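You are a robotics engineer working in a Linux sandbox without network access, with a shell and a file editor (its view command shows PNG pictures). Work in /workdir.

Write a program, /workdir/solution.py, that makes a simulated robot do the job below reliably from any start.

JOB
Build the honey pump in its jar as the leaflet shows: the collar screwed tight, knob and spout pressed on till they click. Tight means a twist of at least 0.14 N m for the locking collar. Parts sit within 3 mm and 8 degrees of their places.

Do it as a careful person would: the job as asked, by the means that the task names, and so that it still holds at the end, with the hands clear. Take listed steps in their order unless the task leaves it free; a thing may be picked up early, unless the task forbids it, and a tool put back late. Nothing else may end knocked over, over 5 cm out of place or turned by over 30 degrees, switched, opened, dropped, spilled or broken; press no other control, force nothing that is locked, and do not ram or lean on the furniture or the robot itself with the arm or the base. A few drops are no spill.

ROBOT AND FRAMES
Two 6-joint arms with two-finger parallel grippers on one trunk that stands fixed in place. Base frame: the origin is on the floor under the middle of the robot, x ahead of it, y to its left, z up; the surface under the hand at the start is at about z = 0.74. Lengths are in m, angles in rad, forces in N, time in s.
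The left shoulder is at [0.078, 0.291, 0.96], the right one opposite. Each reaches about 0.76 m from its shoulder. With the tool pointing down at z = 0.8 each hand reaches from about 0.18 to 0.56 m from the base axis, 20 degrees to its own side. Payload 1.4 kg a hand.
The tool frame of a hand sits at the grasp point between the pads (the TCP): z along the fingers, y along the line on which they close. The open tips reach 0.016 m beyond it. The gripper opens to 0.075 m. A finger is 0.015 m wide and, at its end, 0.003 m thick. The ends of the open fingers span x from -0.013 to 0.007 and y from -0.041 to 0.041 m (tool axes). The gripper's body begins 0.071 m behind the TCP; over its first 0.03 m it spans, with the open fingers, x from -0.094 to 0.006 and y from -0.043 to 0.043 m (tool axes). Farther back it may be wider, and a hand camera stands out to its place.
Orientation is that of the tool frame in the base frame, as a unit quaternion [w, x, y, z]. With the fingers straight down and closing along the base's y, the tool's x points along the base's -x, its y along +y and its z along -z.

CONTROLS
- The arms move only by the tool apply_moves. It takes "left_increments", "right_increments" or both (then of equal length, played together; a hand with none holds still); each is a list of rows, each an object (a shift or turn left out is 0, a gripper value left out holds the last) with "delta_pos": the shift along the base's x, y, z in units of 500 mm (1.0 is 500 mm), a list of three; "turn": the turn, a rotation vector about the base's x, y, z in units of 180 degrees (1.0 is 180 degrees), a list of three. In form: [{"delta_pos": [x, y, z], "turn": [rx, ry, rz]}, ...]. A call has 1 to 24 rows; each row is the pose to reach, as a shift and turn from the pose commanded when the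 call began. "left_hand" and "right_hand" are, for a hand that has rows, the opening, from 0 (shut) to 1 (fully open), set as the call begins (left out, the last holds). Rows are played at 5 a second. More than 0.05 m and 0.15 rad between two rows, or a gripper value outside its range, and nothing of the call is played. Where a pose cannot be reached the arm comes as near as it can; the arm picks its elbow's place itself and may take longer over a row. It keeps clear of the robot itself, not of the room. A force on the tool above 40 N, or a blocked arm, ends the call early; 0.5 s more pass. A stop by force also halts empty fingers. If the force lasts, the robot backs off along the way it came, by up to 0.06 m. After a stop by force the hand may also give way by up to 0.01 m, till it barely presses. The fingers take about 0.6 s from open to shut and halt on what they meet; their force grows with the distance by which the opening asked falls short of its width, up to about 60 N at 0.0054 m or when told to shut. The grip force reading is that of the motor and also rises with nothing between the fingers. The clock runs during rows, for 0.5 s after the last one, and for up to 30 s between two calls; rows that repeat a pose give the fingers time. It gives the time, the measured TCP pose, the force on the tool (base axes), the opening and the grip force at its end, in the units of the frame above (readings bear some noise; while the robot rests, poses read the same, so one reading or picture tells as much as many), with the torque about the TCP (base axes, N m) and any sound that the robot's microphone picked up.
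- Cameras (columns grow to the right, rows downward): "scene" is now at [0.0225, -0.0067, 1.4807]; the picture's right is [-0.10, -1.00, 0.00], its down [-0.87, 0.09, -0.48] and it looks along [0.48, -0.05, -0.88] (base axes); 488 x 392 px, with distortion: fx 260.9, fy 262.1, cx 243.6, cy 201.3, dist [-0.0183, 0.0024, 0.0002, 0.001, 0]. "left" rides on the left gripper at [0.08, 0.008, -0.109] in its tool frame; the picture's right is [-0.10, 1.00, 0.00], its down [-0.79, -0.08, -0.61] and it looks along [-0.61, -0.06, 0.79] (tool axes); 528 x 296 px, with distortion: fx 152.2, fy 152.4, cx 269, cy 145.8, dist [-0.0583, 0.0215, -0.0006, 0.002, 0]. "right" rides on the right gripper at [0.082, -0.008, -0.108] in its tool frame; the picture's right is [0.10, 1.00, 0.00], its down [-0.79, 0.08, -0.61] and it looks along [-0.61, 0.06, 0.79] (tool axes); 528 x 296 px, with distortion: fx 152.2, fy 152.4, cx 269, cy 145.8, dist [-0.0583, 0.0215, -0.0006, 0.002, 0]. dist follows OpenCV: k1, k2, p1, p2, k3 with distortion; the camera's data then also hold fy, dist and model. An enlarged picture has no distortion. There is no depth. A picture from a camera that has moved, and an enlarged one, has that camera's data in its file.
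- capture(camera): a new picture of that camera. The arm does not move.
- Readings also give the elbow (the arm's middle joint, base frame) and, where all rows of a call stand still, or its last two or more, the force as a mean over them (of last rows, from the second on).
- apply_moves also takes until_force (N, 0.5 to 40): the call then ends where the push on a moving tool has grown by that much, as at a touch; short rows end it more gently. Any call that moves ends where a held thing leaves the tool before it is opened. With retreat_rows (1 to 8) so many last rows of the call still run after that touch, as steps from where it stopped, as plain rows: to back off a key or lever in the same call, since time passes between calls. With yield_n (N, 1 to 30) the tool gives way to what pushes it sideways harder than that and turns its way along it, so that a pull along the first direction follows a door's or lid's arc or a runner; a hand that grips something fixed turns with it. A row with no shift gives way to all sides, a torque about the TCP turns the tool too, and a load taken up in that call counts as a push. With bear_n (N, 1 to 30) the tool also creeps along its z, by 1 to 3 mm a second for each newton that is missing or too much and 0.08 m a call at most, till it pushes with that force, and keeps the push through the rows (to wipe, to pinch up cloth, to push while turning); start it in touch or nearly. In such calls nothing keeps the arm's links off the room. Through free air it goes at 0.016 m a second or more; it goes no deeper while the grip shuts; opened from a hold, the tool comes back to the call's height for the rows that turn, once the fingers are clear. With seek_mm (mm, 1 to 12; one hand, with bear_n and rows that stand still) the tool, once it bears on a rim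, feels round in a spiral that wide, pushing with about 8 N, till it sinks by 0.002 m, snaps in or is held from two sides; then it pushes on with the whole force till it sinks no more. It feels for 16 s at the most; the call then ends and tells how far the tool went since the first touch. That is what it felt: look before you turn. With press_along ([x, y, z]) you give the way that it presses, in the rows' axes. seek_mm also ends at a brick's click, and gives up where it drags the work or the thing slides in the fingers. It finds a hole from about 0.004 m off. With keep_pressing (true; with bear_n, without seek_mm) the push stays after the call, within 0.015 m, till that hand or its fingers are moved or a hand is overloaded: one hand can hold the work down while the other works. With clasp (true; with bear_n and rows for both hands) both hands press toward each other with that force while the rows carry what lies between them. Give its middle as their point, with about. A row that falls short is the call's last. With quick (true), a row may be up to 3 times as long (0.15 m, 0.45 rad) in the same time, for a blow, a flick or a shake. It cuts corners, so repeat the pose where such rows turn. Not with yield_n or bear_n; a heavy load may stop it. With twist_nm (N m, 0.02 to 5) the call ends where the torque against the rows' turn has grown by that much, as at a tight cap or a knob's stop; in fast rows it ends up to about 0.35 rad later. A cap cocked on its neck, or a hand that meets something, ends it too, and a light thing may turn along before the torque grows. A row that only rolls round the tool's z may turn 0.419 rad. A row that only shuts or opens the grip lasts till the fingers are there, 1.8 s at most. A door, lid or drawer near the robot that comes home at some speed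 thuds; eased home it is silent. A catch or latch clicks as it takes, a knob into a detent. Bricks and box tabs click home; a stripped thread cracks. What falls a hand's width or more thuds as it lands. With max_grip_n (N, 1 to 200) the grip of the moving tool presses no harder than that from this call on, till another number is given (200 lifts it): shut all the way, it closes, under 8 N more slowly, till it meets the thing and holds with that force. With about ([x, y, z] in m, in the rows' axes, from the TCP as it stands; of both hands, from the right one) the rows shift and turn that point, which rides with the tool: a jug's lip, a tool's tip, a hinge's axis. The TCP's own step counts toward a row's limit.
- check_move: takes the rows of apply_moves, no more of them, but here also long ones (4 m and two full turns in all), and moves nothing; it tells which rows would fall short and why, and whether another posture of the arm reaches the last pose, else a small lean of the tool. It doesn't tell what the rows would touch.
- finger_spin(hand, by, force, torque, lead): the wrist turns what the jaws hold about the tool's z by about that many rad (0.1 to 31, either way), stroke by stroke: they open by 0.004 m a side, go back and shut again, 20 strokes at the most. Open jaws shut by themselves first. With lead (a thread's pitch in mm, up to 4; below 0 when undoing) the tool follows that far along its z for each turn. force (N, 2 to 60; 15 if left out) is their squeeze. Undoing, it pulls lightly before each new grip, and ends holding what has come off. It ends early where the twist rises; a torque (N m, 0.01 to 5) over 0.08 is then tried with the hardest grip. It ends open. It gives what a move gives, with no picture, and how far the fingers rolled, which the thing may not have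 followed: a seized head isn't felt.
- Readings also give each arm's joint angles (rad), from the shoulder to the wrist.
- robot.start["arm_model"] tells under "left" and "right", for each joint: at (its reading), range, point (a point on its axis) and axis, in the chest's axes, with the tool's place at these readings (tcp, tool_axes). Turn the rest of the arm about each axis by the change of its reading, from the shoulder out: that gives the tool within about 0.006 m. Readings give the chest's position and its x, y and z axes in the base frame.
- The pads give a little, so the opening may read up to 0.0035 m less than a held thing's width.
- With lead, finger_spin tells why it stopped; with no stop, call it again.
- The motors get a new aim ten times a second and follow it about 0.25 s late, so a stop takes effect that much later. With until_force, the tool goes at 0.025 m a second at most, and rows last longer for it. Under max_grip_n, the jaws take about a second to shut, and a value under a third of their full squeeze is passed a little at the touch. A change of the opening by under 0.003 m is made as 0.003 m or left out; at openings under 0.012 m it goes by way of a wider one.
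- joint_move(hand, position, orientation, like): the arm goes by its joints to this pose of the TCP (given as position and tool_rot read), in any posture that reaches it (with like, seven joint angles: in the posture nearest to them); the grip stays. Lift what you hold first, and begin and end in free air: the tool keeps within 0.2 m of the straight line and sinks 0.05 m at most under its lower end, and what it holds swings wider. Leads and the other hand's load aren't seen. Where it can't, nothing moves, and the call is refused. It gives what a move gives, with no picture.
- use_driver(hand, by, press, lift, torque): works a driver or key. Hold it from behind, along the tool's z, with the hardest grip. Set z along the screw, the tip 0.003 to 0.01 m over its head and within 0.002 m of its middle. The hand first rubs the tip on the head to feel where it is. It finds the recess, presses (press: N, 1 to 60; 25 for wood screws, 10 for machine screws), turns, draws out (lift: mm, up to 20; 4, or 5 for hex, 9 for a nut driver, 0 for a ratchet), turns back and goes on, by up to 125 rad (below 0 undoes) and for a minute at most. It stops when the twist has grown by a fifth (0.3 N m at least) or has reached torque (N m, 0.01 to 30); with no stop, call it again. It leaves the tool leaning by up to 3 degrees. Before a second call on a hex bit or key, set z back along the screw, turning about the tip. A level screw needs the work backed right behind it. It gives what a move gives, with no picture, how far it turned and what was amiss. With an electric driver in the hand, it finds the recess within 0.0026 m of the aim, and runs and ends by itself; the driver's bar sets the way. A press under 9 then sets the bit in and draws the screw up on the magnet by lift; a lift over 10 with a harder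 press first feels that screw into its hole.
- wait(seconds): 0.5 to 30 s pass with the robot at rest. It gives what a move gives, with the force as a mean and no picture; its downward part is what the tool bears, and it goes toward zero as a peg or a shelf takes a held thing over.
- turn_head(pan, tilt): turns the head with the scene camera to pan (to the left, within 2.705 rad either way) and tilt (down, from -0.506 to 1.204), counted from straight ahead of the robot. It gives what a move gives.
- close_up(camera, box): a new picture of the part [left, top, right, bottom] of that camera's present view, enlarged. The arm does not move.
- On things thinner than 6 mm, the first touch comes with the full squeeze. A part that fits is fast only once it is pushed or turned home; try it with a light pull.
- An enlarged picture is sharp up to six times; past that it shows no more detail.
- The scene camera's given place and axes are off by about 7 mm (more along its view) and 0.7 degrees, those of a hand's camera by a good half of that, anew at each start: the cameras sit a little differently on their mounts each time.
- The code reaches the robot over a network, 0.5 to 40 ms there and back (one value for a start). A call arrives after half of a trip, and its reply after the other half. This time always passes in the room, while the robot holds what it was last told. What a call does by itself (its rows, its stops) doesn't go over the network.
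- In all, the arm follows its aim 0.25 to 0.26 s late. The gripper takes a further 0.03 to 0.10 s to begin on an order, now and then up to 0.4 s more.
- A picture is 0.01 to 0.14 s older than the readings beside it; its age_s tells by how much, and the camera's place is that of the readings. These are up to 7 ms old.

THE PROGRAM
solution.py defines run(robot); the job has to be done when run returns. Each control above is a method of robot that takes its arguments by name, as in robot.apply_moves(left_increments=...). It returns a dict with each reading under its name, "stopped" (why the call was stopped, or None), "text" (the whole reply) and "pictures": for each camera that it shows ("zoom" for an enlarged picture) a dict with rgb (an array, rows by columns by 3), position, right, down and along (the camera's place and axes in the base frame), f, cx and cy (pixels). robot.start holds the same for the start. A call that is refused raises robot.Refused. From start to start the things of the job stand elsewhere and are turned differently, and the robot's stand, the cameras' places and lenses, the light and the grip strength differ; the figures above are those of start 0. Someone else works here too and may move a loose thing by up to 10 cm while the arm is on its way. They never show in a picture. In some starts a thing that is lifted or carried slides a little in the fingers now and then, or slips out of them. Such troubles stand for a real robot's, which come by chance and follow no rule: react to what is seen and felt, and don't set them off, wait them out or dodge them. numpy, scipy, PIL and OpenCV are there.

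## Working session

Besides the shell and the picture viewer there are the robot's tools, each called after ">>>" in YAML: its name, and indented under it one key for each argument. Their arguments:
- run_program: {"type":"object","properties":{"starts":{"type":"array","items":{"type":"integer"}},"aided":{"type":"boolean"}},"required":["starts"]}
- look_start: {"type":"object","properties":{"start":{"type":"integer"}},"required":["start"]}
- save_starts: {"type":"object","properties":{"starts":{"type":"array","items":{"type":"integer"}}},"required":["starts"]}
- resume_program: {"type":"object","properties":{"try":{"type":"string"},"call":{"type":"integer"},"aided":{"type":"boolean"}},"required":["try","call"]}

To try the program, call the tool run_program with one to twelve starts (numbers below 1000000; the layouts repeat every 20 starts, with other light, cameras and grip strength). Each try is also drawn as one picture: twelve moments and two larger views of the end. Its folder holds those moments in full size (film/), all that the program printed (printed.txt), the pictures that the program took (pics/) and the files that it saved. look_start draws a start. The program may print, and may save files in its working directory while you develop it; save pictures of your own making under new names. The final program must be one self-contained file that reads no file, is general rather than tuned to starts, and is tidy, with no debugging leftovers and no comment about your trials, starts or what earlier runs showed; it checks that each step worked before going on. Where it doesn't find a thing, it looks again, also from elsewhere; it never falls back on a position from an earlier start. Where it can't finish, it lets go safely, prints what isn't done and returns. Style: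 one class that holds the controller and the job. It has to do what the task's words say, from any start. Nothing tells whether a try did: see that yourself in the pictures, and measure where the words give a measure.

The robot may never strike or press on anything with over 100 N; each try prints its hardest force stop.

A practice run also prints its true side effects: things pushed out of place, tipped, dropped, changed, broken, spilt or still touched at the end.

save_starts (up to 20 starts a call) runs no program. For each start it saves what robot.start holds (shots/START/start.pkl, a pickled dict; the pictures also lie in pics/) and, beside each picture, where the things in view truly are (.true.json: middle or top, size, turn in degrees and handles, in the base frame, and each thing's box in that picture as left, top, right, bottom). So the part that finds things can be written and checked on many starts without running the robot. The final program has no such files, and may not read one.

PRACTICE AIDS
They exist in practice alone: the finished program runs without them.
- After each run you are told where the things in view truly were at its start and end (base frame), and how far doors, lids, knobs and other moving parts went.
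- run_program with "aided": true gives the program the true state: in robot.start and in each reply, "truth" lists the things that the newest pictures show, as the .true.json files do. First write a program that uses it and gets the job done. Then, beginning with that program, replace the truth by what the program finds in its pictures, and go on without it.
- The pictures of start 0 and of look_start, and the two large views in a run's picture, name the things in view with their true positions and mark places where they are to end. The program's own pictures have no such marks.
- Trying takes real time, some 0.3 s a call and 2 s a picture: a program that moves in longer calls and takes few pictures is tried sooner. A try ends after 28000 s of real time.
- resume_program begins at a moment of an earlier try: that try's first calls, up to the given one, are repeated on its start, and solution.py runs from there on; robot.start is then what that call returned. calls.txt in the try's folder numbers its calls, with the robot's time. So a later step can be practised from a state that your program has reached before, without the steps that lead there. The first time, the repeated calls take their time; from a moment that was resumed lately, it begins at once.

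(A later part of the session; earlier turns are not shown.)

```bash
cd /workdir; cat src/g_control.py src/h_look.py
```

```text
# ---------------------------------------------------------------- the controller and the job

class HoneyPump:
    """Drives the robot through the leaflet. A step that can't be done raises RuntimeError."""

    def __init__(self, robot):
        self.robot = robot
        self.troubles = RuntimeError, ValueError, robot.Refused
        self.reply = robot.start
        self.arms = [self.make_arm(name, side) for name, side in SIDES.items()]
        self.scene = Record(name="scene", lens=robot.start["pictures"]["scene"], chain=None)
        self.fixtures, self.leaflet = [], []
        self.parts = kit_parts()
        self.kit = Record(**{part.name.replace(" ", "_"): part for part in self.parts})
        self.chance = np.random.default_rng(0)
        self.clicked = self.swaying = False
        self.set_seats()

    def make_arm(self, name, side):
        lens, shoulder = self.reply["pictures"][name], pose((0.06, 0.3 * side, 0.96))
        told = self.told_tool(name)
        arm = Record(name=name, side=side, lens=lens, shoulder=shoulder, foot=shoulder, flaws=FLAW_MEAN,
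                     doubt=np.diag(FLAW_SPREAD ** 2), flank=np.zeros(6), way=np.ones(6), part=None,
                     angles=joint_angles(inverse(shoulder) @ told), width=FULL_OPENING, placed=False, push=0.0,
                     mount=node(inverse(told) @ told_camera(lens), 4 * MM, 0.1 * DEG))
        arm.aim = arm.wanted = arm.angles
        arm.rests = resting_postures(arm, np.array(self.reply["pictures"]["scene"]["position"]))
        self.renew(arm)
        return arm

    # ---- readings

    def told_tool(self, name):
        turn = Rotation.from_quat(np.roll(self.reply[name + "_tool_rot"], -1))
        return pose(self.reply[name + "_position"], turn.as_matrix())

    def take(self, reply):
        self.reply = reply
        self.clicked |= re.search("heard:.*(snap|click)", reply["text"]) is not None
        for arm in self.arms:
            angles = joint_angles(inverse(arm.shoulder) @ self.told_tool(arm.name))
            moved = length(tool_at(angles)[:3, 3] - tool_at(arm.angles)[:3, 3]) > 0.15 * MM
            width, arm.width = arm.width, reply[arm.name + "_width"]
            if moved or abs(width - arm.width) > 0.15 * MM or np.abs(angles - arm.angles).max() > 0.004:
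                self.swaying |= np.abs(angles - arm.angles).max() > 0.05
                note_travel(arm, angles)
                self.renew(arm)

    def renew(self, arm):
        """Gives the arm new nodes for where it is now; earlier views keep the ones that they saw."""
        tool, _, doubt = tool_doubt(arm)
        arm.tool = node(tool)
        arm.tool.weight = np.linalg.inv(doubt)
        arm.chain = arm.tool, arm.mount
        frames = true_links(arm, arm.angles)
        pieces = [(arm.name + " finger", FINGER_SHAPES[side], arm.tool, node(pose(side * arm.width / 2 * Y)))
                  for side in (-1, 1)]
        pieces += [("palm", PALM, arm.tool), *[("limb", form, node(frames[k])) for k, form in LIMB_SHAPES.items()]]
        arm.things = [thing(*piece, margin=25 * MM) for piece in pieces]

    def other(self, arm):
        return self.arms[arm is self.arms[0]]

    def standing(self, *left_out):
        """The fixtures, and the parts that are known to lie or sit somewhere."""
        parts = [part for part in self.parts if len(part.chain) == 1 and not any(part is item for item in left_out)]
        return self.fixtures + self.leaflet + [thing(part.name, part.shape, *part.chain) for part in parts]

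    def carried(self, arm):
        return arm.things + [thing(part.name, part.shape, arm.tool, part.chain[1]) for part in [arm.part] if part]

    def held_pose(self, arm):
        return arm.tool.pose @ arm.part.chain[1].pose

    def part_with(self, arm):
        """Notes that the held part is no longer in the hand; gives it."""
        part, frame, arm.part = arm.part, self.held_pose(arm), None
        part.chain, part.over_pump = (node(frame, 3 * MM, 5 * DEG),), on_pump(frame)
        return part

    def things(self):
        return self.standing() + self.carried(self.arms[0]) + self.carried(self.arms[1])

    # ---- moving

    def send(self, arm, aims, **options):
        """Plays joint aims as rows; tells whether all of them were played."""
        for first in range(0, len(aims), 24):
            start, tools = tool_at(arm.aim), tool_at(np.array(aims[first:first + 24]))
            rows = [{"delta_pos": ((tool - start)[:3, 3] / 0.5).tolist(),
                     "turn": (rotvec(tool[:3, :3] @ start[:3, :3].T) / np.pi).tolist()} for tool in tools]
            self.take(self.robot.apply_moves(**{arm.name + "_increments": rows}, **options))
            arm.aim = aims[first:first + 24][-1]
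            halted = self.reply["stopped"] or "out of reach" in self.reply["text"] or "seek_mm" in options
            if halted:
                arm.push = 0.0
                self.jump(arm, arm.angles)
            if arm.part and arm.width < arm.part.width - 3 * MM:
                part = self.part_with(arm)
                part.chain = ()
                raise RuntimeError(f"the {part.name} slipped out of the fingers")
            if halted:
                return False
        return True

    def jump(self, arm, angles):
        """A move by absolute pose, after which the robot's aim is known again."""
        arm.aim = arm.wanted = angles
        aim = np.clip(angles + yielding(arm, angles), JOINT_LOW, JOINT_HIGH)
        tool, side = arm.shoulder @ tool_at(aim), arm.side
        turn = np.roll(Rotation.from_matrix(tool[:3, :3]).as_quat(), 1)
        like = [-side * aim[0], aim[1], 0.0, aim[2], aim[3], np.pi / 2 + side * aim[4], -side * aim[5]]
        with contextlib.suppress(self.robot.Refused):
            self.take(self.robot.joint_move(hand=arm.name, position=tool[:3, 3].tolist(), orientation=turn.tolist(),
                                            like=list(map(float, like))))
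            arm.aim = aim

    def drive(self, arm, route, pace=1.0, **options):
        """Follows joint angles, aiming ahead by what friction and load hold back; tells whether it got through."""
        if leeway(np.array(route)).min() < -0.12:
            raise RuntimeError(f"the {arm.name} arm can't reach that far")
        aims = [arm.aim]
        for there in route:
            way = np.where(np.abs(there - arm.wanted) > 1e-3, np.sign(there - arm.wanted), arm.way)
            lead = way * FRICTION_LAG + yielding(arm, there)
            if (way != arm.way).any():
                aims += row_aims(aims[-1], arm.wanted + lead, 1.0)
            aims += row_aims(aims[-1], there + lead, pace)
            arm.wanted, arm.way = there, way
        return self.send(arm, aims[1:], **options)

    def line(self, arm, tool):
        """Joint angles along the straight line from where the tool was sent last to a pose."""
        start = true_links(arm, arm.wanted)[6]
        count = 1 + int(length(twist(start, tool) * (1, 1, 1, 0.1, 0.1, 0.1)) / (10 * MM))
        return [motor_angles(arm, between(start, tool, k / count)) for k in range(1, count + 1)]

    def glide(self, arm, tool, pace=0.25):
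        return self.drive(arm, self.line(arm, tool), pace)

    def trim(self, arm, share):
        """The robot's aim drifts off the one reckoned here; a share of what the arm missed is put down to that."""
        arm.aim = arm.aim + share * np.clip(arm.angles - arm.wanted, -0.06, 0.06)

    def line_up(self, arm, tool, direction, within, point=(0, 0, 0)):
        """Brings a point of the tool to its place by short runs in a direction, since joints stick on small steps.

        A hand that stays short of its place has met something, and eases off.
        """
        held_back, miss = 0, np.zeros(3)
        for _ in range(8):
            before, miss = miss, carry(arm.tool.pose, point) - carry(tool, point)
            if length(np.cross(miss, direction)) < within and length(miss) < 2 * MM + within:
                return
            held_back = (held_back + 1) * (miss @ direction < -3 * MM)
            if held_back > 3:
                self.jump(arm, arm.angles)
                if length(miss) < 8 * MM:
                    return
                raise RuntimeError(f"the {arm.name} hand has met something")
            self.trim(arm, 0.7 if length(miss) > 2 * MM and miss @ before >= 0 else 0.35)
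            goal, start = (motor_angles(arm, pose(-back * direction) @ tool) for back in (0, 8 * MM))
            way = np.where(goal > start, 1, -1)
            self.drive(arm, [start - 0.6 * way * FRICTION_LAG, *np.linspace(start, goal, 4)[1:]], 0.6)

    def gaps(self, arm, postures, things):
        """The room that the arm and its load have in each of these postures."""
        frames = true_links(arm, postures)
        gaps = [limb_room(frames, things), hand_room(frames[:, 6], arm.width, things)]
        if arm.part:
            gaps.append(clearance(frames[:, 6] @ arm.part.chain[1].pose, arm.part.beads, things))
        return np.min(gaps, 0)

    def find_route(self, arm, goal, strays, margin):
        """The shortest way through free air over some postures of raised arm and some stray ones, or None."""
        things = self.standing() + self.carried(self.other(arm))
        ends = np.array([arm.angles, goal])
        room, tools = self.gaps(arm, ends, things) - 1.5 * MM, tool_at(ends)

        def clear(postures):
            from_ends = length(tool_at(postures)[:, None, :3, 3] - tools[:, :3, 3])
            return self.gaps(arm, postures, things) > np.minimum((room + margin * from_ends / 0.15).min(1), margin)
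        upward = np.vstack([Z, *hoop(0.5, 1, count=6)[1:6 * bool(strays) + 1]])
        raised = pose(np.multiply.outer((0.03, 0.08, 0.14), upward)[:, :, None]) @ tools
        raised = joint_angles(raised).reshape(-1, 6)
        lifts = [end + (0, -up, out, (up - out) * keep, 0, 0) for end in (*ends, ends.mean(0))
                 for up, out in ((0.12, 0), (0.3, 0), (0.3, -0.25), (0.5, 0.3), (0.7, 0.2)) for keep in (0, 1)]
        stops = np.vstack([arm.rests[0], raised, lifts])
        stops = np.vstack([stops, self.chance.choice(stops, strays) + self.chance.normal(0, 0.15, (strays, 6))])
        stops = stops.clip(JOINT_LOW, JOINT_HIGH)
        stops = np.vstack([ends, stops[clear(stops)]])
        costs = length((stops[:, None] - stops) * (1, 1, 0.7, 0.4, 0.3, 0.2)) + 0.1
        checked = {}
        while len(checked) < 150 + 3 * strays:
            total, before = dijkstra(costs, indices=0, return_predecessors=True)
            if not np.isfinite(total[1]):
                break
            order = [1]
            while order[0]:
                order.insert(0, before[order[0]])
            for a, b in zip(order, order[1:]):
                if (a, b) not in checked:
                    checked[a, b] = clear(np.linspace(stops[a], stops[b], 3 + int(costs[a, b] / 0.025))).all()
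                if not checked[a, b]:
                    costs[a, b] = np.inf
                    break
            else:
                return stops[order[1:]]
        return None

    def follow(self, arm, goal, efforts=3):
        """Takes the arm to joint angles through free air; tells whether it got there."""
        for strays, margin, pace in ((0, 22 * MM, 1), (150, 22 * MM, 1), (150, 8 * MM, 0.4))[:efforts]:
            route = self.find_route(arm, goal, strays, margin)
            if route is not None:
                arrived = self.drive(arm, route, pace * (0.7 if arm.part else 1))
                self.trim(arm, 0.5 * arrived)
                return arrived
        return False

    def park(self, arm):
        if np.abs(arm.angles - arm.rests[0]).max() > 0.1:
            self.follow(arm, arm.rests[0])

    def travel(self, arm, tool):
        """Takes the tool to a pose, with the other arm out of its way."""
        self.park(self.other(arm))
        if not self.follow(arm, motor_angles(arm, tool)):
            raise RuntimeError(f"the {arm.name} arm did not get through")

    def set_fingers(self, arm, opening, force=200):
        opening = float(np.clip(opening / FULL_OPENING, 0, 1))
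        self.drive(arm, [arm.wanted], max_grip_n=force, **{arm.name + "_hand": opening})

    # ---- looking

    def snap(self, camera, around=None, radius=0.0):
        """A picture of a camera: the whole of it, or the enlarged surroundings of a point."""
        if around is None:
            picture = self.robot.capture(camera=camera.name)["pictures"][camera.name]
        else:
            box = zoom_box(camera.lens, carry(inverse(placed(camera.chain)), around), radius)
            picture = self.robot.close_up(camera=camera.name, box=box)["pictures"]["zoom"]
        view = make_view(picture)
        view.camera, view.chain, view.things = camera, camera.chain or view.chain, self.things()
        return view

    def find_kit(self):
        """Finds the board and the jar with the scene camera, and sets everything in their frame.

        If they don't show, the arms will rest elsewhere for the next look.
        """
        for arm in self.arms:
            if self.fixtures:
                self.park(arm)
            else:
                self.jump(arm, arm.rests[0])
        for gaze in None, (0.0, 0.95), (0.6, 0.95), (-0.6, 0.95):
            if gaze and "head pan, tilt" in self.reply:
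                self.take(self.robot.turn_head(pan=gaze[0], tilt=gaze[1]))
            self.scene.chain, self.leaflet = None, []
            view = self.snap(self.scene)
            for guess in board_guesses(view):
                self.set_kit(guess)
                camera = node(inverse(guess) @ view.told, 30 * MM, 2 * DEG)
                view.chain, view.things, self.scene.chain = (camera,), self.things(), (camera,)
                motions = pose(grid(*[steps(-40, 40, 4) * MM] * 2, [0])) @ spin(Z, steps(-3, 3, 1) * DEG)[:, None]
                lock_on([view], camera, inverse(camera.pose) @ motions.reshape(-1, 4, 4) @ camera.pose, 10 * MM)
                views = self.scene_views()
                fit(views, [camera], np.array([5, 3, 2, 1, 0, 0]) * MM, LANDMARKS)
                if kit_agreement(views) > 0.55:
                    yaw = rot(rotvec(view.told[:3, :3] @ camera.pose[:3, :3].T) * Z)
                    self.set_kit(pose(view.told[:3, 3] - yaw @ camera.pose[:3, 3], yaw))
                    self.scene.chain, self.leaflet = (node(camera.pose, 0.5 * MM, 0.05 * DEG),), [find_leaflet(view)]
                    return
        for arm in self.arms:
            arm.rests.append(arm.rests.pop(0))
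        raise RuntimeError("the board with the jar was not found")

    def follow_kit(self):
        """The board is not fixed to the table; if it has shifted, the arms and the camera are set anew in its frame."""
        views, shift = self.scene_views(), node(np.eye(4), np.array([8, 8, 0.01]) * MM, np.array([0.01, 0.01, 2]) * DEG)
        for view in views:
            view.chain = shift, *view.chain
        fit(views, [shift], np.array([8, 5, 3, 2, 1, 0]) * MM, LANDMARKS)
        if kit_agreement(views) < 0.42:
            self.find_kit()
        elif length(twist(np.eye(4), shift.pose) * np.repeat([1, 0.2], 3)) > 1.2 * MM:
            self.scene.chain = node(placed(views[0].chain), 0.5 * MM, 0.05 * DEG),
            self.set_kit(self.arms[0].shoulder @ inverse(shift.pose @ self.arms[0].foot))

    def set_kit(self, kit):
        self.fixtures = [thing(name, form, node(np.eye(4))) for name, form in
                         (("board", BOARD), ("stands", STANDS), ("jar", JAR), ("table", TABLE), ("room", KEEP_OUT))]
        self.fixtures.append(thing("trunk", TRUNK, node(inverse(kit)), margin=12 * MM))
        for arm in self.arms:
            arm.foot = inverse(kit) @ arm.shoulder
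            arm.doubt[:6, :6] += np.diag([3 * MM, 3 * MM, 0, 0, 0, 0.4 * DEG]) ** 2
            self.renew(arm)

    def scene_views(self):
        return [self.snap(self.scene, (x, y, 0.02), 0.16) for x, y in grid((-0.11, 0.08), (-0.16, 0.16))]

    def place_camera(self, arm, view):
        """Places a hand's camera on the hand by the fingers in its pictures."""
        shifts, tool, fingers = pose(grid(*[steps(-10, 10, 1) * MM] * 3)), arm.tool.pose, [arm.name + " finger"]
        views = [view, self.snap(arm, carry(tool, -0.012 * Z), 0.035)]
        scores = sum(try_motions(each, tool @ shifts @ inverse(tool), 2.0, fingers) for each in views)
        arm.mount.pose = inverse(shifts[scores.argmax()]) @ arm.mount.prior
        fit(views, [arm.mount], np.array([2, 1, 0.5, 0]) * MM, fingers)

    def place_hand(self, arm, view):
        """Places a hand by a whole picture of its camera; tells whether the picture bears that out.

        The hand is sought widely the first time, and whenever the kit doesn't show where it should.
        """
        reckoned, doubt = arm.tool.pose, np.sqrt(np.diag(np.linalg.inv(arm.tool.weight)))
        slack = np.clip(2 * length(doubt[:3]) + 0.4 * length(doubt[3:]), 2 * MM, 10 * MM)
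        fit([view], [arm.tool], slack * np.array([1, 0.6, 0.3, 0]), LANDMARKS)
        nearby, score = arm.tool.pose, kit_agreement([view]) * arm.placed
        if score > 0.45:
            return True
        turns = pose(rotation=rot(grid(*[steps(-12, 12, 1) * DEG] * 2, steps(-7.5, 7.5, 2.5) * DEG)))
        motions, eye = pose(np.outer((-0.015, 0, 0.015), Z))[:, None] @ turns, pose(arm.mount.pose[:3, 3])
        weight, (looser, needed) = arm.tool.weight, (16, 0.62) if arm.placed else (1, 0.4)
        arm.tool.pose, arm.tool.weight = reckoned, weight / looser
        if lock_on([view], arm.tool, eye @ motions.reshape(-1, 4, 4) @ inverse(eye), 10 * MM) > needed:
            arm.placed, arm.doubt = True, arm.doubt * looser
            return True
        arm.tool.pose, arm.tool.weight = nearby if score > 0.3 else reckoned, weight
        if not arm.placed:
            raise RuntimeError(f"the {arm.name} camera did not make out the kit")
        return score > 0.3

    def look(self, arm, around, radius):
        """A whole and an enlarged picture of a hand's camera, with the hand placed by them."""
        if self.swaying:
            self.take(self.robot.wait(seconds=0.7))
            self.swaying = False
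        views = [self.snap(arm)]
        if not arm.placed:
            self.place_camera(arm, views[0])
        sure = self.place_hand(arm, views[0])
        views.append(self.snap(arm, around, radius))
        if sure:
            self.learn(arm, fit(views, [arm.tool], (1.5 * MM, 0.7 * MM, 0), LANDMARKS))
        return views

    def learn(self, arm, information):
        floor = np.diag(np.repeat([0.25 * MM, 0.06 * DEG], 3) ** 2)
        learn_flaws(arm, arm.tool.pose, np.linalg.inv(np.linalg.inv(information + np.eye(6)) + floor))
        arm.tool.prior, arm.tool.weight = arm.tool.pose, np.linalg.inv(tool_doubt(arm)[2])

    def go_to_watch(self, arm, target, distances, worth, screens=(), squints=(0,)):
        """Aims a hand's camera at a target from the free place whose line of sight is worth most."""
        heading, slope, distance, roll, squint = grid(steps(-165, 180, 15) * DEG, steps(0, 70, 10) * DEG, distances,
                                                      steps(-90, 90, 30) * DEG, squints).T
        sights = tool_pose(target, heading, slope, roll) @ pose(-np.outer(distance, Z))
        tools = sights @ spin(X, squint) @ spin(Y, 15 * DEG) @ pose(-arm.mount.pose[:3, 3])
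        postures = motor_angles(arm, tools)
        scores = worth(sights) - 1.5 * distance - 0.03 * length(postures - arm.angles) - 0.2 * np.abs(squint)
        usable = np.flatnonzero((leeway(postures) > 0.05) & (tools[:, 2, 3] > 0.12) & np.isfinite(scores))
        screens = [*screens, *self.other(arm).things]
        things = self.standing() + self.carried(self.other(arm)) + screens
        for batch in batches(usable[np.argsort(-scores[usable])], 40):
            batch = batch[~hidden(np.asarray(target), sights[batch, :3, 3], screens, start=10 * MM)]
            for k in batch[self.gaps(arm, postures[batch], things) > 26 * MM] if len(batch) else ():
                if self.follow(arm, postures[k], 1):
                    return True
        return False
```

```bash
cd /workdir; cat src/i_survey.py src/j_plan.py
```

```text
    # ---- finding the parts

    def look_over(self, gaze, places):
        """Views of the whole board from the scene camera, and from both hands along a line of sight."""
        def worth(sights):
            return sights[:, :3, 2] @ gaze + 0.5 * np.abs(sights[:, 1, 1] * gaze[2])
        for arm in self.arms:
            self.park(arm)
        views, screens = self.scene_views(), self.standing(*[part for part in self.parts if not part.done])
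        for arm in self.arms:
            for around in np.multiply(places, (1, arm.side, 1)):
                if self.go_to_watch(arm, around, (0.34, 0.39, 0.45), worth, screens):
                    views += self.look(arm, around, 0.135)[1:]
            self.park(arm)
        return views

    def search(self, part, views, afresh):
        """The best fit of a part to some views: where it is guessed to be, and afresh anywhere else as well."""
        found = [clues(view) for view in views]
        frames = part.guesses + (part.homes + likely_poses(part, found, self.chance) if afresh else [])
        return best_fit(part, frames, found)

    def survey(self, views):
        """Places every loose part that the views show; one that they don't speak against stays where it was."""
        loose = [part for part in self.parts if not part.done and len(part.chain) < 2]
        earlier = {part.name: part.chain for part in loose}
        for part in loose:
            part.guesses = [placed(part.chain)] if part.chain else part.guesses
            part.chain, views = (), showing(views, part)
        order = "knob ring lid body collar spout plunger spring ball".split()
        for afresh in False, True:
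            for part in sorted(loose, key=lambda part: order.index(part.name.split()[-1])):
                if not part.chain and (afresh or part.guesses):
                    score, link = self.search(part, views, afresh)
                    if score > (0.1 if afresh else 0.18):
                        part.chain = link,
                    elif score > -0.05 and not afresh:
                        part.chain = earlier[part.name]
                    views = showing(views, part, *part.chain)
        for part in loose:
            part.views = views
        return views

    def confirm(self, arm, part, afresh=False):
        """Refines a loose part's place by a hand's camera; one that isn't there is forgotten."""
        if on_pump(placed(part.chain)):
            return self.watch(part, placed(part.chain), [arm])
        middle, radius = carry(placed(part.chain), part.shape.middle), part.shape.reach + 30 * MM
        views = part.views or [self.snap(self.scene, middle, radius)]
        views = showing(views + self.look(arm, middle, radius)[1:], part)
        found, link = [clues(view) for view in views], node(placed(part.chain), 3 * MM, 5 * DEG)
        if afresh:
            near = SEARCH_AREA[length((SEARCH_AREA - middle)[:, :2]) < 20 * MM]
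            score, best = best_fit(part, [link.pose, *likely_poses(part, found, self.chance, near)], found)
            link = best if score > 0 else link
        fit_part(part, link, showing(views, part, link), (3 * MM, 2 * MM, 1 * MM, 0.5 * MM, 0))
        part.chain, part.views = (link,), views
        outlined, visible = agreement(showing(views[-1:], part, link), part.name)
        if outlined < (0.29 if afresh else 0.22 * (visible > 30)) and support(part, link.pose, found[-1]) < 0.08:
            part.chain, part.views, part.guesses = (), views[-1:], []
        return bool(part.chain)

    def watch(self, part, frame, hands):
        """Places a part that is on the pump, near a pose; one that the cameras don't show there is forgotten."""
        link = node(frame, *part.seat.play)
        around, radius = carry(frame, part.shape.middle), part.shape.reach + 25 * MM
        views = [self.look(hand, around, radius)[1] for hand in hands] + [self.snap(self.scene, around, radius)]
        views = showing(views, part, link)
        shifts = grid(steps(-4, 4, 1), steps(-4, 4, 1), steps(-8, 16, 1)) * MM
        scores = sum(try_motions(view, pose(shifts), 1.5, [part.name]) for view in views) - length(shifts * (30, 30, 8))
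        scores -= 30 * np.maximum(part.seat.height - frame[2, 3] - shifts[:, 2], 0)
        link.pose, link.prior = pose(shifts[scores.argmax()] * [(1, 1, 1), Z]) @ frame
        fit(views, [link], np.array([1.5, 1, 0.6, 0]) * MM, [part.name])
        part.chain = (link,) if agreement(views, part.name)[0] > part.seat.plainness else ()
        return bool(part.chain)

    def view_closely(self, point, distances, worth, **options):
        """Sends the nearer hand, or else the other one, to look at a point; gives those that got there."""
        for arm in sorted(self.arms, key=lambda arm: length(arm.foot[:3, 3] - point)):
            self.park(self.other(arm))
            if not arm.part and self.go_to_watch(arm, point, distances, worth, **options):
                return [arm]
        return []

    def inspect(self, part):
        """Has a close look at a loose part from a new side; a round one should show an end, to tell which it is."""
        frame = placed(part.chain)
        middle = carry(frame, part.shape.middle)
        seen = unit([X, *[middle - placed(view.chain)[:3, 3] for view in part.views]])

        def worth(sights):
            return (np.minimum(angle_between(sights[:, None, :3, 2], seen).min(1), 0.6)
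                    + np.minimum(np.abs(sights[:, :3, 2] @ frame[:3, 2]), 0.6) * part.round)
        hands = self.view_closely(middle, (0.26, 0.32, 0.4), worth, screens=self.standing(part))
        return not hands or self.confirm(hands[0], part, afresh=True)

    def locate(self, part):
        views = []
        for gaze, places in ROUNDS:
            if part.chain and self.inspect(part):
                return
            refuting = part.views * (len(part.views) == 1)
            views = self.survey(views + refuting + self.look_over(gaze, places))
        if not part.chain or not self.inspect(part):
            raise RuntimeError(f"the {part.name} was not found")

    def find_parts(self):
        views = []
        for gaze, places in ROUNDS:
            if not all(part.chain for part in self.parts):
                views = self.survey(views + self.look_over(gaze, places))

    # ---- planning

    def hold_costs(self, arm, frames, grips, things, lift=LIFT, spare=SPARE, approach=APPROACH):
        """What it costs an arm to be at a part in each of these poses by each grip; infinite where it can't."""
        if frames.ndim > 2 and len(frames) > 1 and frames.size * len(grips.tools) > 16 * 100000:
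            return np.concatenate([self.hold_costs(arm, half, grips, things, lift, spare, approach)
                                   for half in np.array_split(frames, 2)])
        tools = frames[..., None, :, :] @ grips.tools
        costs = np.where(tools[..., 2, 2] < 0.2, 0.0, np.inf)
        openings = np.broadcast_to(grips.widths + spare, costs.shape)

        def reach(tools, _):
            return 25 * (leeway(motor_angles(arm, tools)) - 0.04)

        def room(tools, openings):
            gap = hand_room(tools, openings, things) / MM
            return np.maximum(gap - 0.5, (gap + 2.5) / 25)

        def shut_room(tools, openings):
            return 3 * finger_room(tools, openings - spare - 1 * MM, things) / MM + 5

        def elbow_room(tools, _):
            return limb_room(true_links(arm, motor_angles(arm, tools)), things) / MM - 3

        def comfort(tools, _):
            postures = motor_angles(arm, tools) + 0.25 * arm.side * np.eye(6)[0]
            return 1 / (0.01 + postures ** 2 @ (0.5, 0.1, 0, 0, 0.15, 0.1))
        ends = [*dict.fromkeys([(0, 0), (lift, 0), (0, approach)])]
        tests = [*itertools.product((reach, room), [*ends, (lift / 2, 0)]), *itertools.product([elbow_room], ends),
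                 (shut_room, (0, 0)), (comfort, (0, 0))]
        for test, (up, back) in tests:
            live = np.isfinite(costs)
            if live.any():
                margin = test(pose(up * Z) @ tools[live] @ pose(-back * Z), openings[live])
                costs[live] += np.where(margin > 0, 1 / (np.abs(margin) + 0.1), np.inf)
        return costs

    def gate_pose(self, gate):
        """The pose of a part as it begins to pass a gate."""
        upright = placed(self.kit.body.chain)[:3, :3] if self.kit.body.done else np.eye(3)
        heading = rot(rotvec(upright) * Z)
        return pose(carry(placed(gate.host.chain), gate.point) - gate.height * Z, heading)

    def rest_pose(self, part):
        """Where a part comes to rest on its seat."""
        frame = self.gate_pose(part.seat.gates[-1])
        frame[2, 3] = part.seat.height
        return frame

    def seat_costs(self, arm, part, grips):
        """What it costs to put a part on its seat: for each depth to let go at, each turn of it and each grip."""
        gates, depths = part.seat.gates, part.seat.depths
        frames = pose(-np.outer(depths, Z))[:, None] @ self.gate_pose(gates[-1]) @ part.symmetries
        lift = self.gate_pose(gates[0])[2, 3] + HOVER - frames[0, 0, 2, 3]
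        costs = self.hold_costs(arm, frames, grips, self.standing(part), lift, RELEASE)
        if part.seat.clicks:
            costs[..., length(carry(grips.tools, 8 * MM * Z)[:, :2]) > 14 * MM] = np.inf
        live = np.isfinite(costs)
        if live.any():
            postures = motor_angles(arm, (frames[:, :, None] @ grips.tools)[live])
            frames = links(postures)
            lever = length((frames[:, 6] - frames[:, 3])[:, :2, 3])
            costs[live] += 0.2 / leeway(postures) + 3 * np.tanh((lever / 0.15) ** 2) * part.seat.clicks
        return costs + 0.5 * np.arange(len(depths))[:, None, None]

    def free_spots(self, part, ups):
        """Poses in which a part can be set down on the board with one of these sides up, at the roomiest places."""
        flat = lay_flat(part, pose(rotation=swing(ups, Z)) @ pose(-part.shape.middle))
        flat[:, 2, 3] -= headroom(part.shape, pose(0.5 * Z) @ flat)[0] - 0.5
        turns = [spin(Z, steps(0, 0 if part.round and frame[2, 2] > 0.9 else 340, 20) * DEG) @ frame for frame in flat]
        others = [item for item in self.standing(part) if item.name not in ("board", "table", "room", "trunk")]
        room = cv2.distanceTransform(1 - footprint(others, 90), cv2.DIST_L2, 5) * CELL
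        places = grid(steps(-90, 90, 1), steps(-90, 90, 1), [0]) * CELL
        appeal = self.chance.normal(0, 1 * MM, len(places)) - 0.03 * length(places - (-0.1, 0, 0))
        offsets, footing = part.beads[:, :3] - part.shape.middle, (26 if part is self.kit.lid else 44) * MM
        core = part.shape.middle + unit(offsets) * np.minimum(length(offsets), footing)[:, None]
        spots = []
        for turn in np.vstack(turns):
            gaps = cv2.erode(room, footprint([thing("", part.shape, node(turn))], 25)).ravel()
            on_board = ground(places + carry(turn, core).min(0)) + ground(places + carry(turn, core).max(0)) == 0
            worth = np.where(on_board & (gaps > 9 * MM), np.minimum(gaps, 35 * MM) + appeal, -np.inf)
            for _ in range(8):
                if np.isfinite(worth.max()):
                    spots.append(pose(places[worth.argmax()]) @ turn)
                    worth[length(places - places[worth.argmax()]) < 50 * MM] = -np.inf
        return np.reshape(spots, (-1, 4, 4))

    def detours(self, part, direct):
        """Spots to set a part down at and take it anew; the cost of finishing from each, and by each grip."""
        spots, things = self.free_spots(part, part.rests), self.standing(part)
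        frames = spots[:, None] @ part.releases
        holds = np.array([self.hold_costs(arm, frames, part.grips, things) for arm in self.arms])
        puts, picks = (holds + release_costs(part)[:, None]).min(2), holds[:, :, :len(part.symmetries)].min(2)
        by_grip, rolling = direct, spots[:, 2, 2] < 0.9
        for _ in range(4):
            by_spot = (picks + by_grip[:, None]).min((0, 2)) + DETOUR * (1 + rolling * part.round)
            by_grip = np.minimum(direct, (puts + by_spot[:, None]).min(1, initial=np.inf) + part.grips.costs)
        return spots, by_spot, by_grip

    def direct_costs(self, part):
        return np.array([self.seat_costs(arm, part, part.grips).min((0, 1)) for arm in self.arms]) + part.grips.costs

    def plan_strokes(self):
        """The arm, and its grip, that can turn the collar farthest at a stroke; and the collar's turns along it."""
        tools = tool_pose(17 * MM * Z, 0, steps(-40, 50, 5) * DEG) @ pose(np.array([2, 0, -6]) * MM)
        ways = Record(tools=tools, widths=np.full(len(tools), COLLAR_WIDTH))
        turns = spin(Z, steps(360, -360, -5) * DEG)
        frames = pose(np.r_[self.rest_pose(self.kit.collar)[:2, 3], COLLAR_HOME]) @ turns
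        costs = np.array([self.hold_costs(arm, frames, ways, self.standing(), 0, RELEASE) for arm in self.arms])
        for count in range(25, 4, -2):
            sums = np.lib.stride_tricks.sliding_window_view(costs, count, axis=1).sum(-1)
            if np.isfinite(sums.min()):
                side, first, k = np.unravel_index(sums.argmin(), sums.shape)
                return self.arms[side], turns[first:first + count] @ tools[k]
        raise RuntimeError("no hand can turn the collar")

    def plan_pick(self, part):
        """The best way to take a loose part.

        In a tight place the hand may come from straight above, and askew: the part then turns to the fingers.
        """
        frames, things = placed(part.chain) @ part.symmetries, self.standing(part)
        ways, picks = [], []
        for turn, along in [(SKEWS[0], True)] + [(turn, False) for turn in SKEWS]:
            way = Record(skew=pose(8 * MM * Z, rot(turn)) @ pose(-8 * MM * Z), spare=SPARE + 20 * MM * length(turn),
                         along=along)
            askew = Record(tools=part.grips.tools @ way.skew, widths=part.grips.widths)
            costs = np.array([self.hold_costs(arm, frames, askew, things, LIFT, way.spare, APPROACH * along)
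                              for arm in self.arms])
            tools, live = frames[:, None] @ askew.tools, np.isfinite(costs).any(0)
            if not along:
                live[live] = fitting(thing("", part.shape, *part.chain), tools[live],
                                     np.broadcast_to(askew.widths + way.spare, live.shape)[live], -Z)
            costs += np.where(live, 0.5 * (not along) + 12 * length(turn), np.inf)
            costs += sum(3 * (angle_between(tools[..., :3, 2], tried) < 20 * DEG) for tried in part.tried)
            ways.append(way)
            picks.append(costs)
            if np.min(picks) < 3:
                break
        onward = self.direct_costs(part)
        if (picks + onward[:, None]).min() > 1.5 * DETOUR:
            onward = self.detours(part, onward)[2]
        costs = picks + np.square(picks) / 10 + onward[:, None]
        best = way, side, turn, k = np.unravel_index(costs.argmin(), costs.shape)
        return Record(arm=self.arms[side], grip=part.symmetries[turn] @ part.grips.tools[k], width=part.grips.widths[k],
                      cost=costs[best], risk=np.array(picks)[best], onward=onward, **vars(ways[way]))

    def plan_drag(self, part, plan):
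        """The arm, the pose of its shut fingertips on a part, and a shift that betters a plan to take it; or None.

        The steeper the fingers stand, the better they catch.
        """
        frame, things = placed(part.chain), self.standing(part)
        steady = part.name in SQUAT and abs(frame[2, 2]) > 0.95
        if not steady and np.isfinite(plan.cost):
            return None
        corners = carry(frame, part.shape.corners)
        heights = corners @ (frame[:3, 2] * frame[2, 2] if steady else Z)
        top = corners[heights > heights.max() - 0.5 * MM].mean(0)
        shifts = np.multiply.outer((0.04, 0.08, 0.12), hoop(1, 0, count=24)[1:]).reshape(-1, 3)
        ways = pose(np.multiply.outer(steps(0.125, 1, 0.125), shifts)) @ frame
        shifts = shifts[(clearance(pose(3 * MM * Z) @ ways, part.beads, things).min(0) > -1 * MM)
                        & (np.abs(headroom(part.shape, ways[-1]).min(0)) < 3 * MM)]
        ends = pose(shifts)[:, None] @ frame @ part.symmetries
        picks = np.array([self.hold_costs(arm, ends, part.grips, things).min(1) for arm in self.arms])
        picks, best = (picks + plan.onward[:, None]).min((0, 2)), (plan.cost, None)
        for arm in self.arms:
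            leans = grid(steps(-180, 175, 5), steps(0, 70, 5), steps(-180, 170, 10)) * DEG
            for _ in range(3):
                tips = tool_pose(top, *leans.T) @ pose(np.array([-1, 0, -16]) * MM)
                tips[:, 2, 3] += np.abs(tips[:, 2, :2]) @ (4 * MM, 4 * MM)
                costs = self.hold_costs(arm, np.eye(4), Record(tools=tips, widths=0.0), things, HOVER, 0, 0)
                costs += 2 / np.maximum(-tips[:, 2, 2] - tips[:, 2, 0].clip(-0.3), 0.01)
                few = np.argsort(costs)[:150]
                leans = np.repeat(leans[few], 30, 0) + self.chance.normal(0, 2 * DEG, (4500, 3))
            ways = pose(np.multiply.outer((0.3, 0.6, 1), shifts))
            costs = (self.hold_costs(arm, ways, Record(tools=tips[few], widths=0.0), things, HOVER, 0, 0).mean(0)
                     + costs[few] + picks[:, None])
            if costs.min(initial=np.inf) < best[0]:
                shift, k = np.unravel_index(costs.argmin(), costs.shape)
                best = costs.min(), (arm, tips[few[k]], shifts[shift])
        return best[1]
```

```bash
cd /workdir; cat src/k_handle.py
```

```text
    # ---- handling

    def pick(self, part, plan):
        """Takes hold of a part; gives the arm that has it."""
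        if not np.isfinite(plan.cost):
            part.chain, part.views, part.guesses = (), [], []
            raise RuntimeError(f"no hand can get at the {part.name}")
        arm, grip = plan.arm, plan.grip @ plan.skew
        planned = placed(part.chain) @ grip
        part.tried.append(planned[:3, 2])
        self.set_fingers(arm, plan.width + plan.spare)
        way = planned[:3, 2] if plan.along else -Z
        self.travel(arm, pose(-APPROACH * way) @ planned)
        if not self.confirm(arm, part) or length(twist(planned, placed(part.chain) @ grip) * REACH) > 8 * MM:
            raise RuntimeError(f"the {part.name} was not where it had been")
        tool = placed(part.chain) @ grip
        # On the board's edge, the finger on the low side has to touch first, or the part is pushed off.
        sides = ground(carry(tool, np.outer((plan.width / 2, -plan.width / 2), Y) + 8 * MM * Z))
        self.close_in(arm, tool @ pose(2.5 * MM * np.sign(sides[0] - sides[1]) * Y), way)
        self.grasp(arm, plan.width, part.force, plan.spare - SPARE)
        slip = twist(tool, arm.tool.pose) * (1, 0, 1, 0, 1, 0)
        held = node(inverse(twisted(plan.grip, slip)), 2 * MM, 3 * DEG)
        arm.part, part.width = part, min(arm.width, plan.width)
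        part.chain, part.views, part.guesses = (arm.tool, held), [], []
        return arm

    def drag(self, part, plan):
        """Draws a part to a better place with the shut fingertips on top of it; tells whether there was a way.

        The tips first rub a small circle, so that they drop into the part's hole if it has one.
        """
        way = self.plan_drag(part, plan)
        if way:
            arm, tool, shift = way
            self.set_fingers(arm, 0)
            self.travel(arm, pose(HOVER * Z) @ tool)
            self.look(arm, tool[:3, 3], 80 * MM)
            self.line_up(arm, pose(4 * MM * Z) @ tool, -Z, 1.5 * MM, 15 * MM * Z)
            self.glide(arm, pose(-2 * MM * Z) @ tool, 0.1)
            arm.push = 2.0
            rub = np.vstack([hoop(4, -2, count=8), -2 * Z]) * MM
            self.drive(arm, [motor_angles(arm, pose(spot) @ tool) for spot in rub], 0.1)
            self.glide(arm, pose(shift - 2 * MM * Z) @ tool, 0.15)
            arm.push = 0.0
            self.glide(arm, pose(shift + HOVER * Z) @ tool)
            part.guesses = list(pose(np.outer((0, 1), shift)) @ placed(part.chain))
            part.chain, part.views, part.tried = (), [], []
        return bool(way)

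    def close_in(self, arm, tool, way):
        """Brings the open fingers along a way to a grip."""
        for back, within in (0.6 * APPROACH, 2.5 * MM), (0, 1.2 * MM):
            self.glide(arm, pose(-back * way) @ tool)
            self.line_up(arm, pose(-back * way) @ tool, way, within)

    def grasp(self, arm, width, force, extra=0.0):
        """Shuts the fingers gently, and then firmly if they have met something of this width, or some extra."""
        self.set_fingers(arm, 0, 8)
        if arm.width > width + 3.5 * MM:
            self.set_fingers(arm, 0, min(force, 18))
        if not -3.5 * MM < arm.width - width < 3.5 * MM + extra:
            self.back_off(arm, width + SPARE + extra)
            raise RuntimeError("the fingers missed the part")
        self.set_fingers(arm, 0, force)

    def lift(self, arm):
        """Raises the held part straight up, clear of what it stood on."""
        held, middle = self.held_pose(arm), arm.part.shape.middle
        depth = (carry(self.gate_pose(arm.part.seat.gates[0]), middle) - carry(held, middle))[2]
        self.glide(arm, pose((max(depth + HOVER, 0) if on_pump(held) else LIFT) * Z) @ true_links(arm, arm.wanted)[6])

    def back_off(self, arm, opening):
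        """Opens the fingers and draws the hand back along them."""
        self.set_fingers(arm, opening)
        self.glide(arm, arm.tool.pose @ pose(-APPROACH * Z))

    def let_go(self, arm):
        self.part_with(arm)
        self.back_off(arm, arm.width + RELEASE + 1 * MM)

    def measure(self, arm, around, radius, helpers=(), hosts=()):
        """Places the held part in the hand, and what it is to go on, by all cameras that can see them."""
        part, held = arm.part, arm.part.chain[1]
        hands, hosts = [arm, *helpers], [host for host in hosts if host.chain]
        for host in hosts:
            frame, link = placed(host.chain), node(self.rest_pose(host), *host.seat.play)
            link.pose, host.chain = pose((host.seat.height - frame[2, 3]) * Z) @ frame, (link,)
        views = [view for hand in hands for view in self.look(hand, around, radius)]
        views.append(self.snap(self.scene, around, radius))
        zooms = views[1::2] + views[-1:]
        pivots = [0] if "ball" in part.name else steps(-24, 24, 2)
        slips = twist_grid(steps(-12, 12, 1.5), [0], steps(-12, 12, 1.5), [0], pivots, [0])
        pad = pose(8 * MM * Z)
        slips, doubt = pad @ twisted(np.eye(4), slips) @ inverse(pad), length(slips / np.repeat([8 * MM, 16 * DEG], 3))
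        motions = arm.tool.pose @ slips @ inverse(arm.tool.pose)
        scores = sum(try_motions(view, motions, max(1.0, 0.7 * MM * view.size[1] / 2 / radius), [part.name])
                     for view in zooms)
        held.pose = held.prior = slips[(scores - 0.04 * doubt).argmax()] @ held.pose
        nodes = [held, self.scene.chain[0], *[hand.tool for hand in helpers], *[host.chain[0] for host in hosts]]
        names = [part.name, *LANDMARKS, *[host.name for host in hosts]]
        fit(views, nodes, np.array([1.5, 1, 0.6, 0.3, 0]) * MM, names)

    def attend(self, arm, point, descent):
        """Sends the free hand to watch a point from across the line of sight of this arm, which is to descend."""
        helper, own = self.other(arm), unit(point - placed(arm.chain)[:3, 3])
        lowered = [thing(item.name, item.shape, node(pose(-descent * Z)), *item.chain, margin=5 * MM)
                   for item in arm.things]

        def worth(sights):
            return np.abs(np.cross(sights[:, :3, 2], own)[:, 2]) + 0.3 * sights[:, 2, 2]
        return [helper] * any(self.go_to_watch(helper, point + rise * Z, (0.24, 0.28, 0.33, 0.4), worth, lowered)
                              for rise in (0, 50 * MM))

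    def tool_over(self, arm, gate, turn, height):
        """The tool's pose with the held part so high over a gate."""
        return pose(height * Z) @ self.gate_pose(gate) @ turn @ inverse(arm.part.chain[1].pose)

    def offset(self, arm, gate, turn):
        """How far the held part is from entering a gate."""
        mouth = carry(placed(gate.host.chain), gate.point)
        return carry(arm.tool.pose @ inverse(self.tool_over(arm, gate, turn, 0)), mouth) - mouth

    def sight(self, arm, gate, helpers):
        """Measures the held part and the gate that it is at."""
        mouth, form = carry(placed(gate.host.chain), gate.point), arm.part.shape
        middle = (mouth + carry(self.held_pose(arm), form.middle)) / 2
        self.measure(arm, middle, 0.8 * form.reach + 25 * MM, helpers, [gate.host])

    def align(self, arm, gate, turn, helpers):
        """Brings the held part to just over a gate."""
        for allowed in np.array([1.2, 1.2, 1.6, 2])[:gate.looks] * gate.within:
            self.sight(arm, gate, helpers)
            miss, tool = self.offset(arm, gate, turn), self.tool_over(arm, gate, turn, 5 * MM)
            if length(miss[:2]) < allowed and miss[2] < 9 * MM:
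                return
            if miss[2] > 12 * MM:
                self.glide(arm, tool)
            point = carry(inverse(self.tool_over(arm, gate, turn, 0)), carry(placed(gate.host.chain), gate.point))
            self.line_up(arm, tool, -Z, gate.within, point)

    def lower(self, arm, gate, turn, depth, helpers, play):
        """Lowers the held part so deep into a gate; tells whether it got there, within some play to the side.

        A part that is held up feels round for its way in, and is measured anew, as it may have turned in the fingers.
        """
        def entered():
            miss = self.offset(arm, gate, turn)
            return miss[2] + depth < max(5.5 * MM, 0.4 * depth) and length(miss[:2]) < play + gate.within
        self.glide(arm, self.tool_over(arm, gate, turn, -depth), 0.06 if depth <= ENTRY else 0.15)
        if not entered():
            self.send(arm, [arm.aim] * 2, bear_n=5, seek_mm=4, press_along=[0, 0, -1])
            self.sight(arm, gate, helpers)
        return entered()

    def put(self, arm, turn, depth):
        """Lowers the held part through the gates of its seat, watched by the other hand."""
        gates = arm.part.seat.gates
        self.travel(arm, self.tool_over(arm, gates[0], turn, HOVER))
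        descent = self.held_pose(arm)[2, 3] - self.gate_pose(gates[-1])[2, 3] + depth
        helpers = self.attend(arm, carry(placed(gates[-1].host.chain), gates[-1].point).clip((-1, -1, 0.1)), descent)
        for gate in gates:
            retreat = self.offset(arm, gate, turn)[2] if gate is not gates[0] else 0
            for failures, play in enumerate(np.array([3, 4, 6, 9]) * MM):
                self.align(arm, gate, turn, helpers)
                if self.lower(arm, gate, turn, min(depth, ENTRY), helpers, play) and (
                        gate is not gates[-1] or depth <= ENTRY
                        or self.lower(arm, gate, turn, depth, helpers, play) or failures > 1):
                    break
                self.glide(arm, self.tool_over(arm, gate, turn, max(retreat, 12 * MM)))
            else:
                raise RuntimeError(f"the {arm.part.name} did not go in")
        return helpers

    def shove(self, arm, tool, force):
        """A short push straight down with the tool at a pose; it eases off within the same call."""
        self.glide(arm, tool)
        light, arm.push = arm.push, force
        rows = row_aims(arm.aim, arm.wanted + yielding(arm, arm.wanted), 0.8)
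        arm.push = light
        return self.send(arm, rows + rows[-1:] * 2 + rows[::-1] + [arm.aim])

    def press(self, arm):
        """Pushes the held part home, harder by steps and then rocking it, till it clicks."""
        part, gate = arm.part, arm.part.seat.gates[-1]
        offs = length(twist(self.gate_pose(gate) @ part.symmetries, self.held_pose(arm))[:, 3:])
        turn, rocks = part.symmetries[offs.argmin()], [spin(axis, 2.5 * DEG) for axis in (Y, -Y, X, -X)]
        arm.push = 3.0
        for force, rock in [(force, np.eye(4)) for force in range(13, 32, 3)] + [(31, rock) for rock in rocks]:
            if self.clicked or not self.shove(arm, self.tool_over(arm, gate, rock @ turn, -part.seat.depths[0]), force):
                break
        arm.push = 0.0
        self.glide(arm, self.tool_over(arm, gate, turn, part.seat.height - self.gate_pose(gate)[2, 3]))
```

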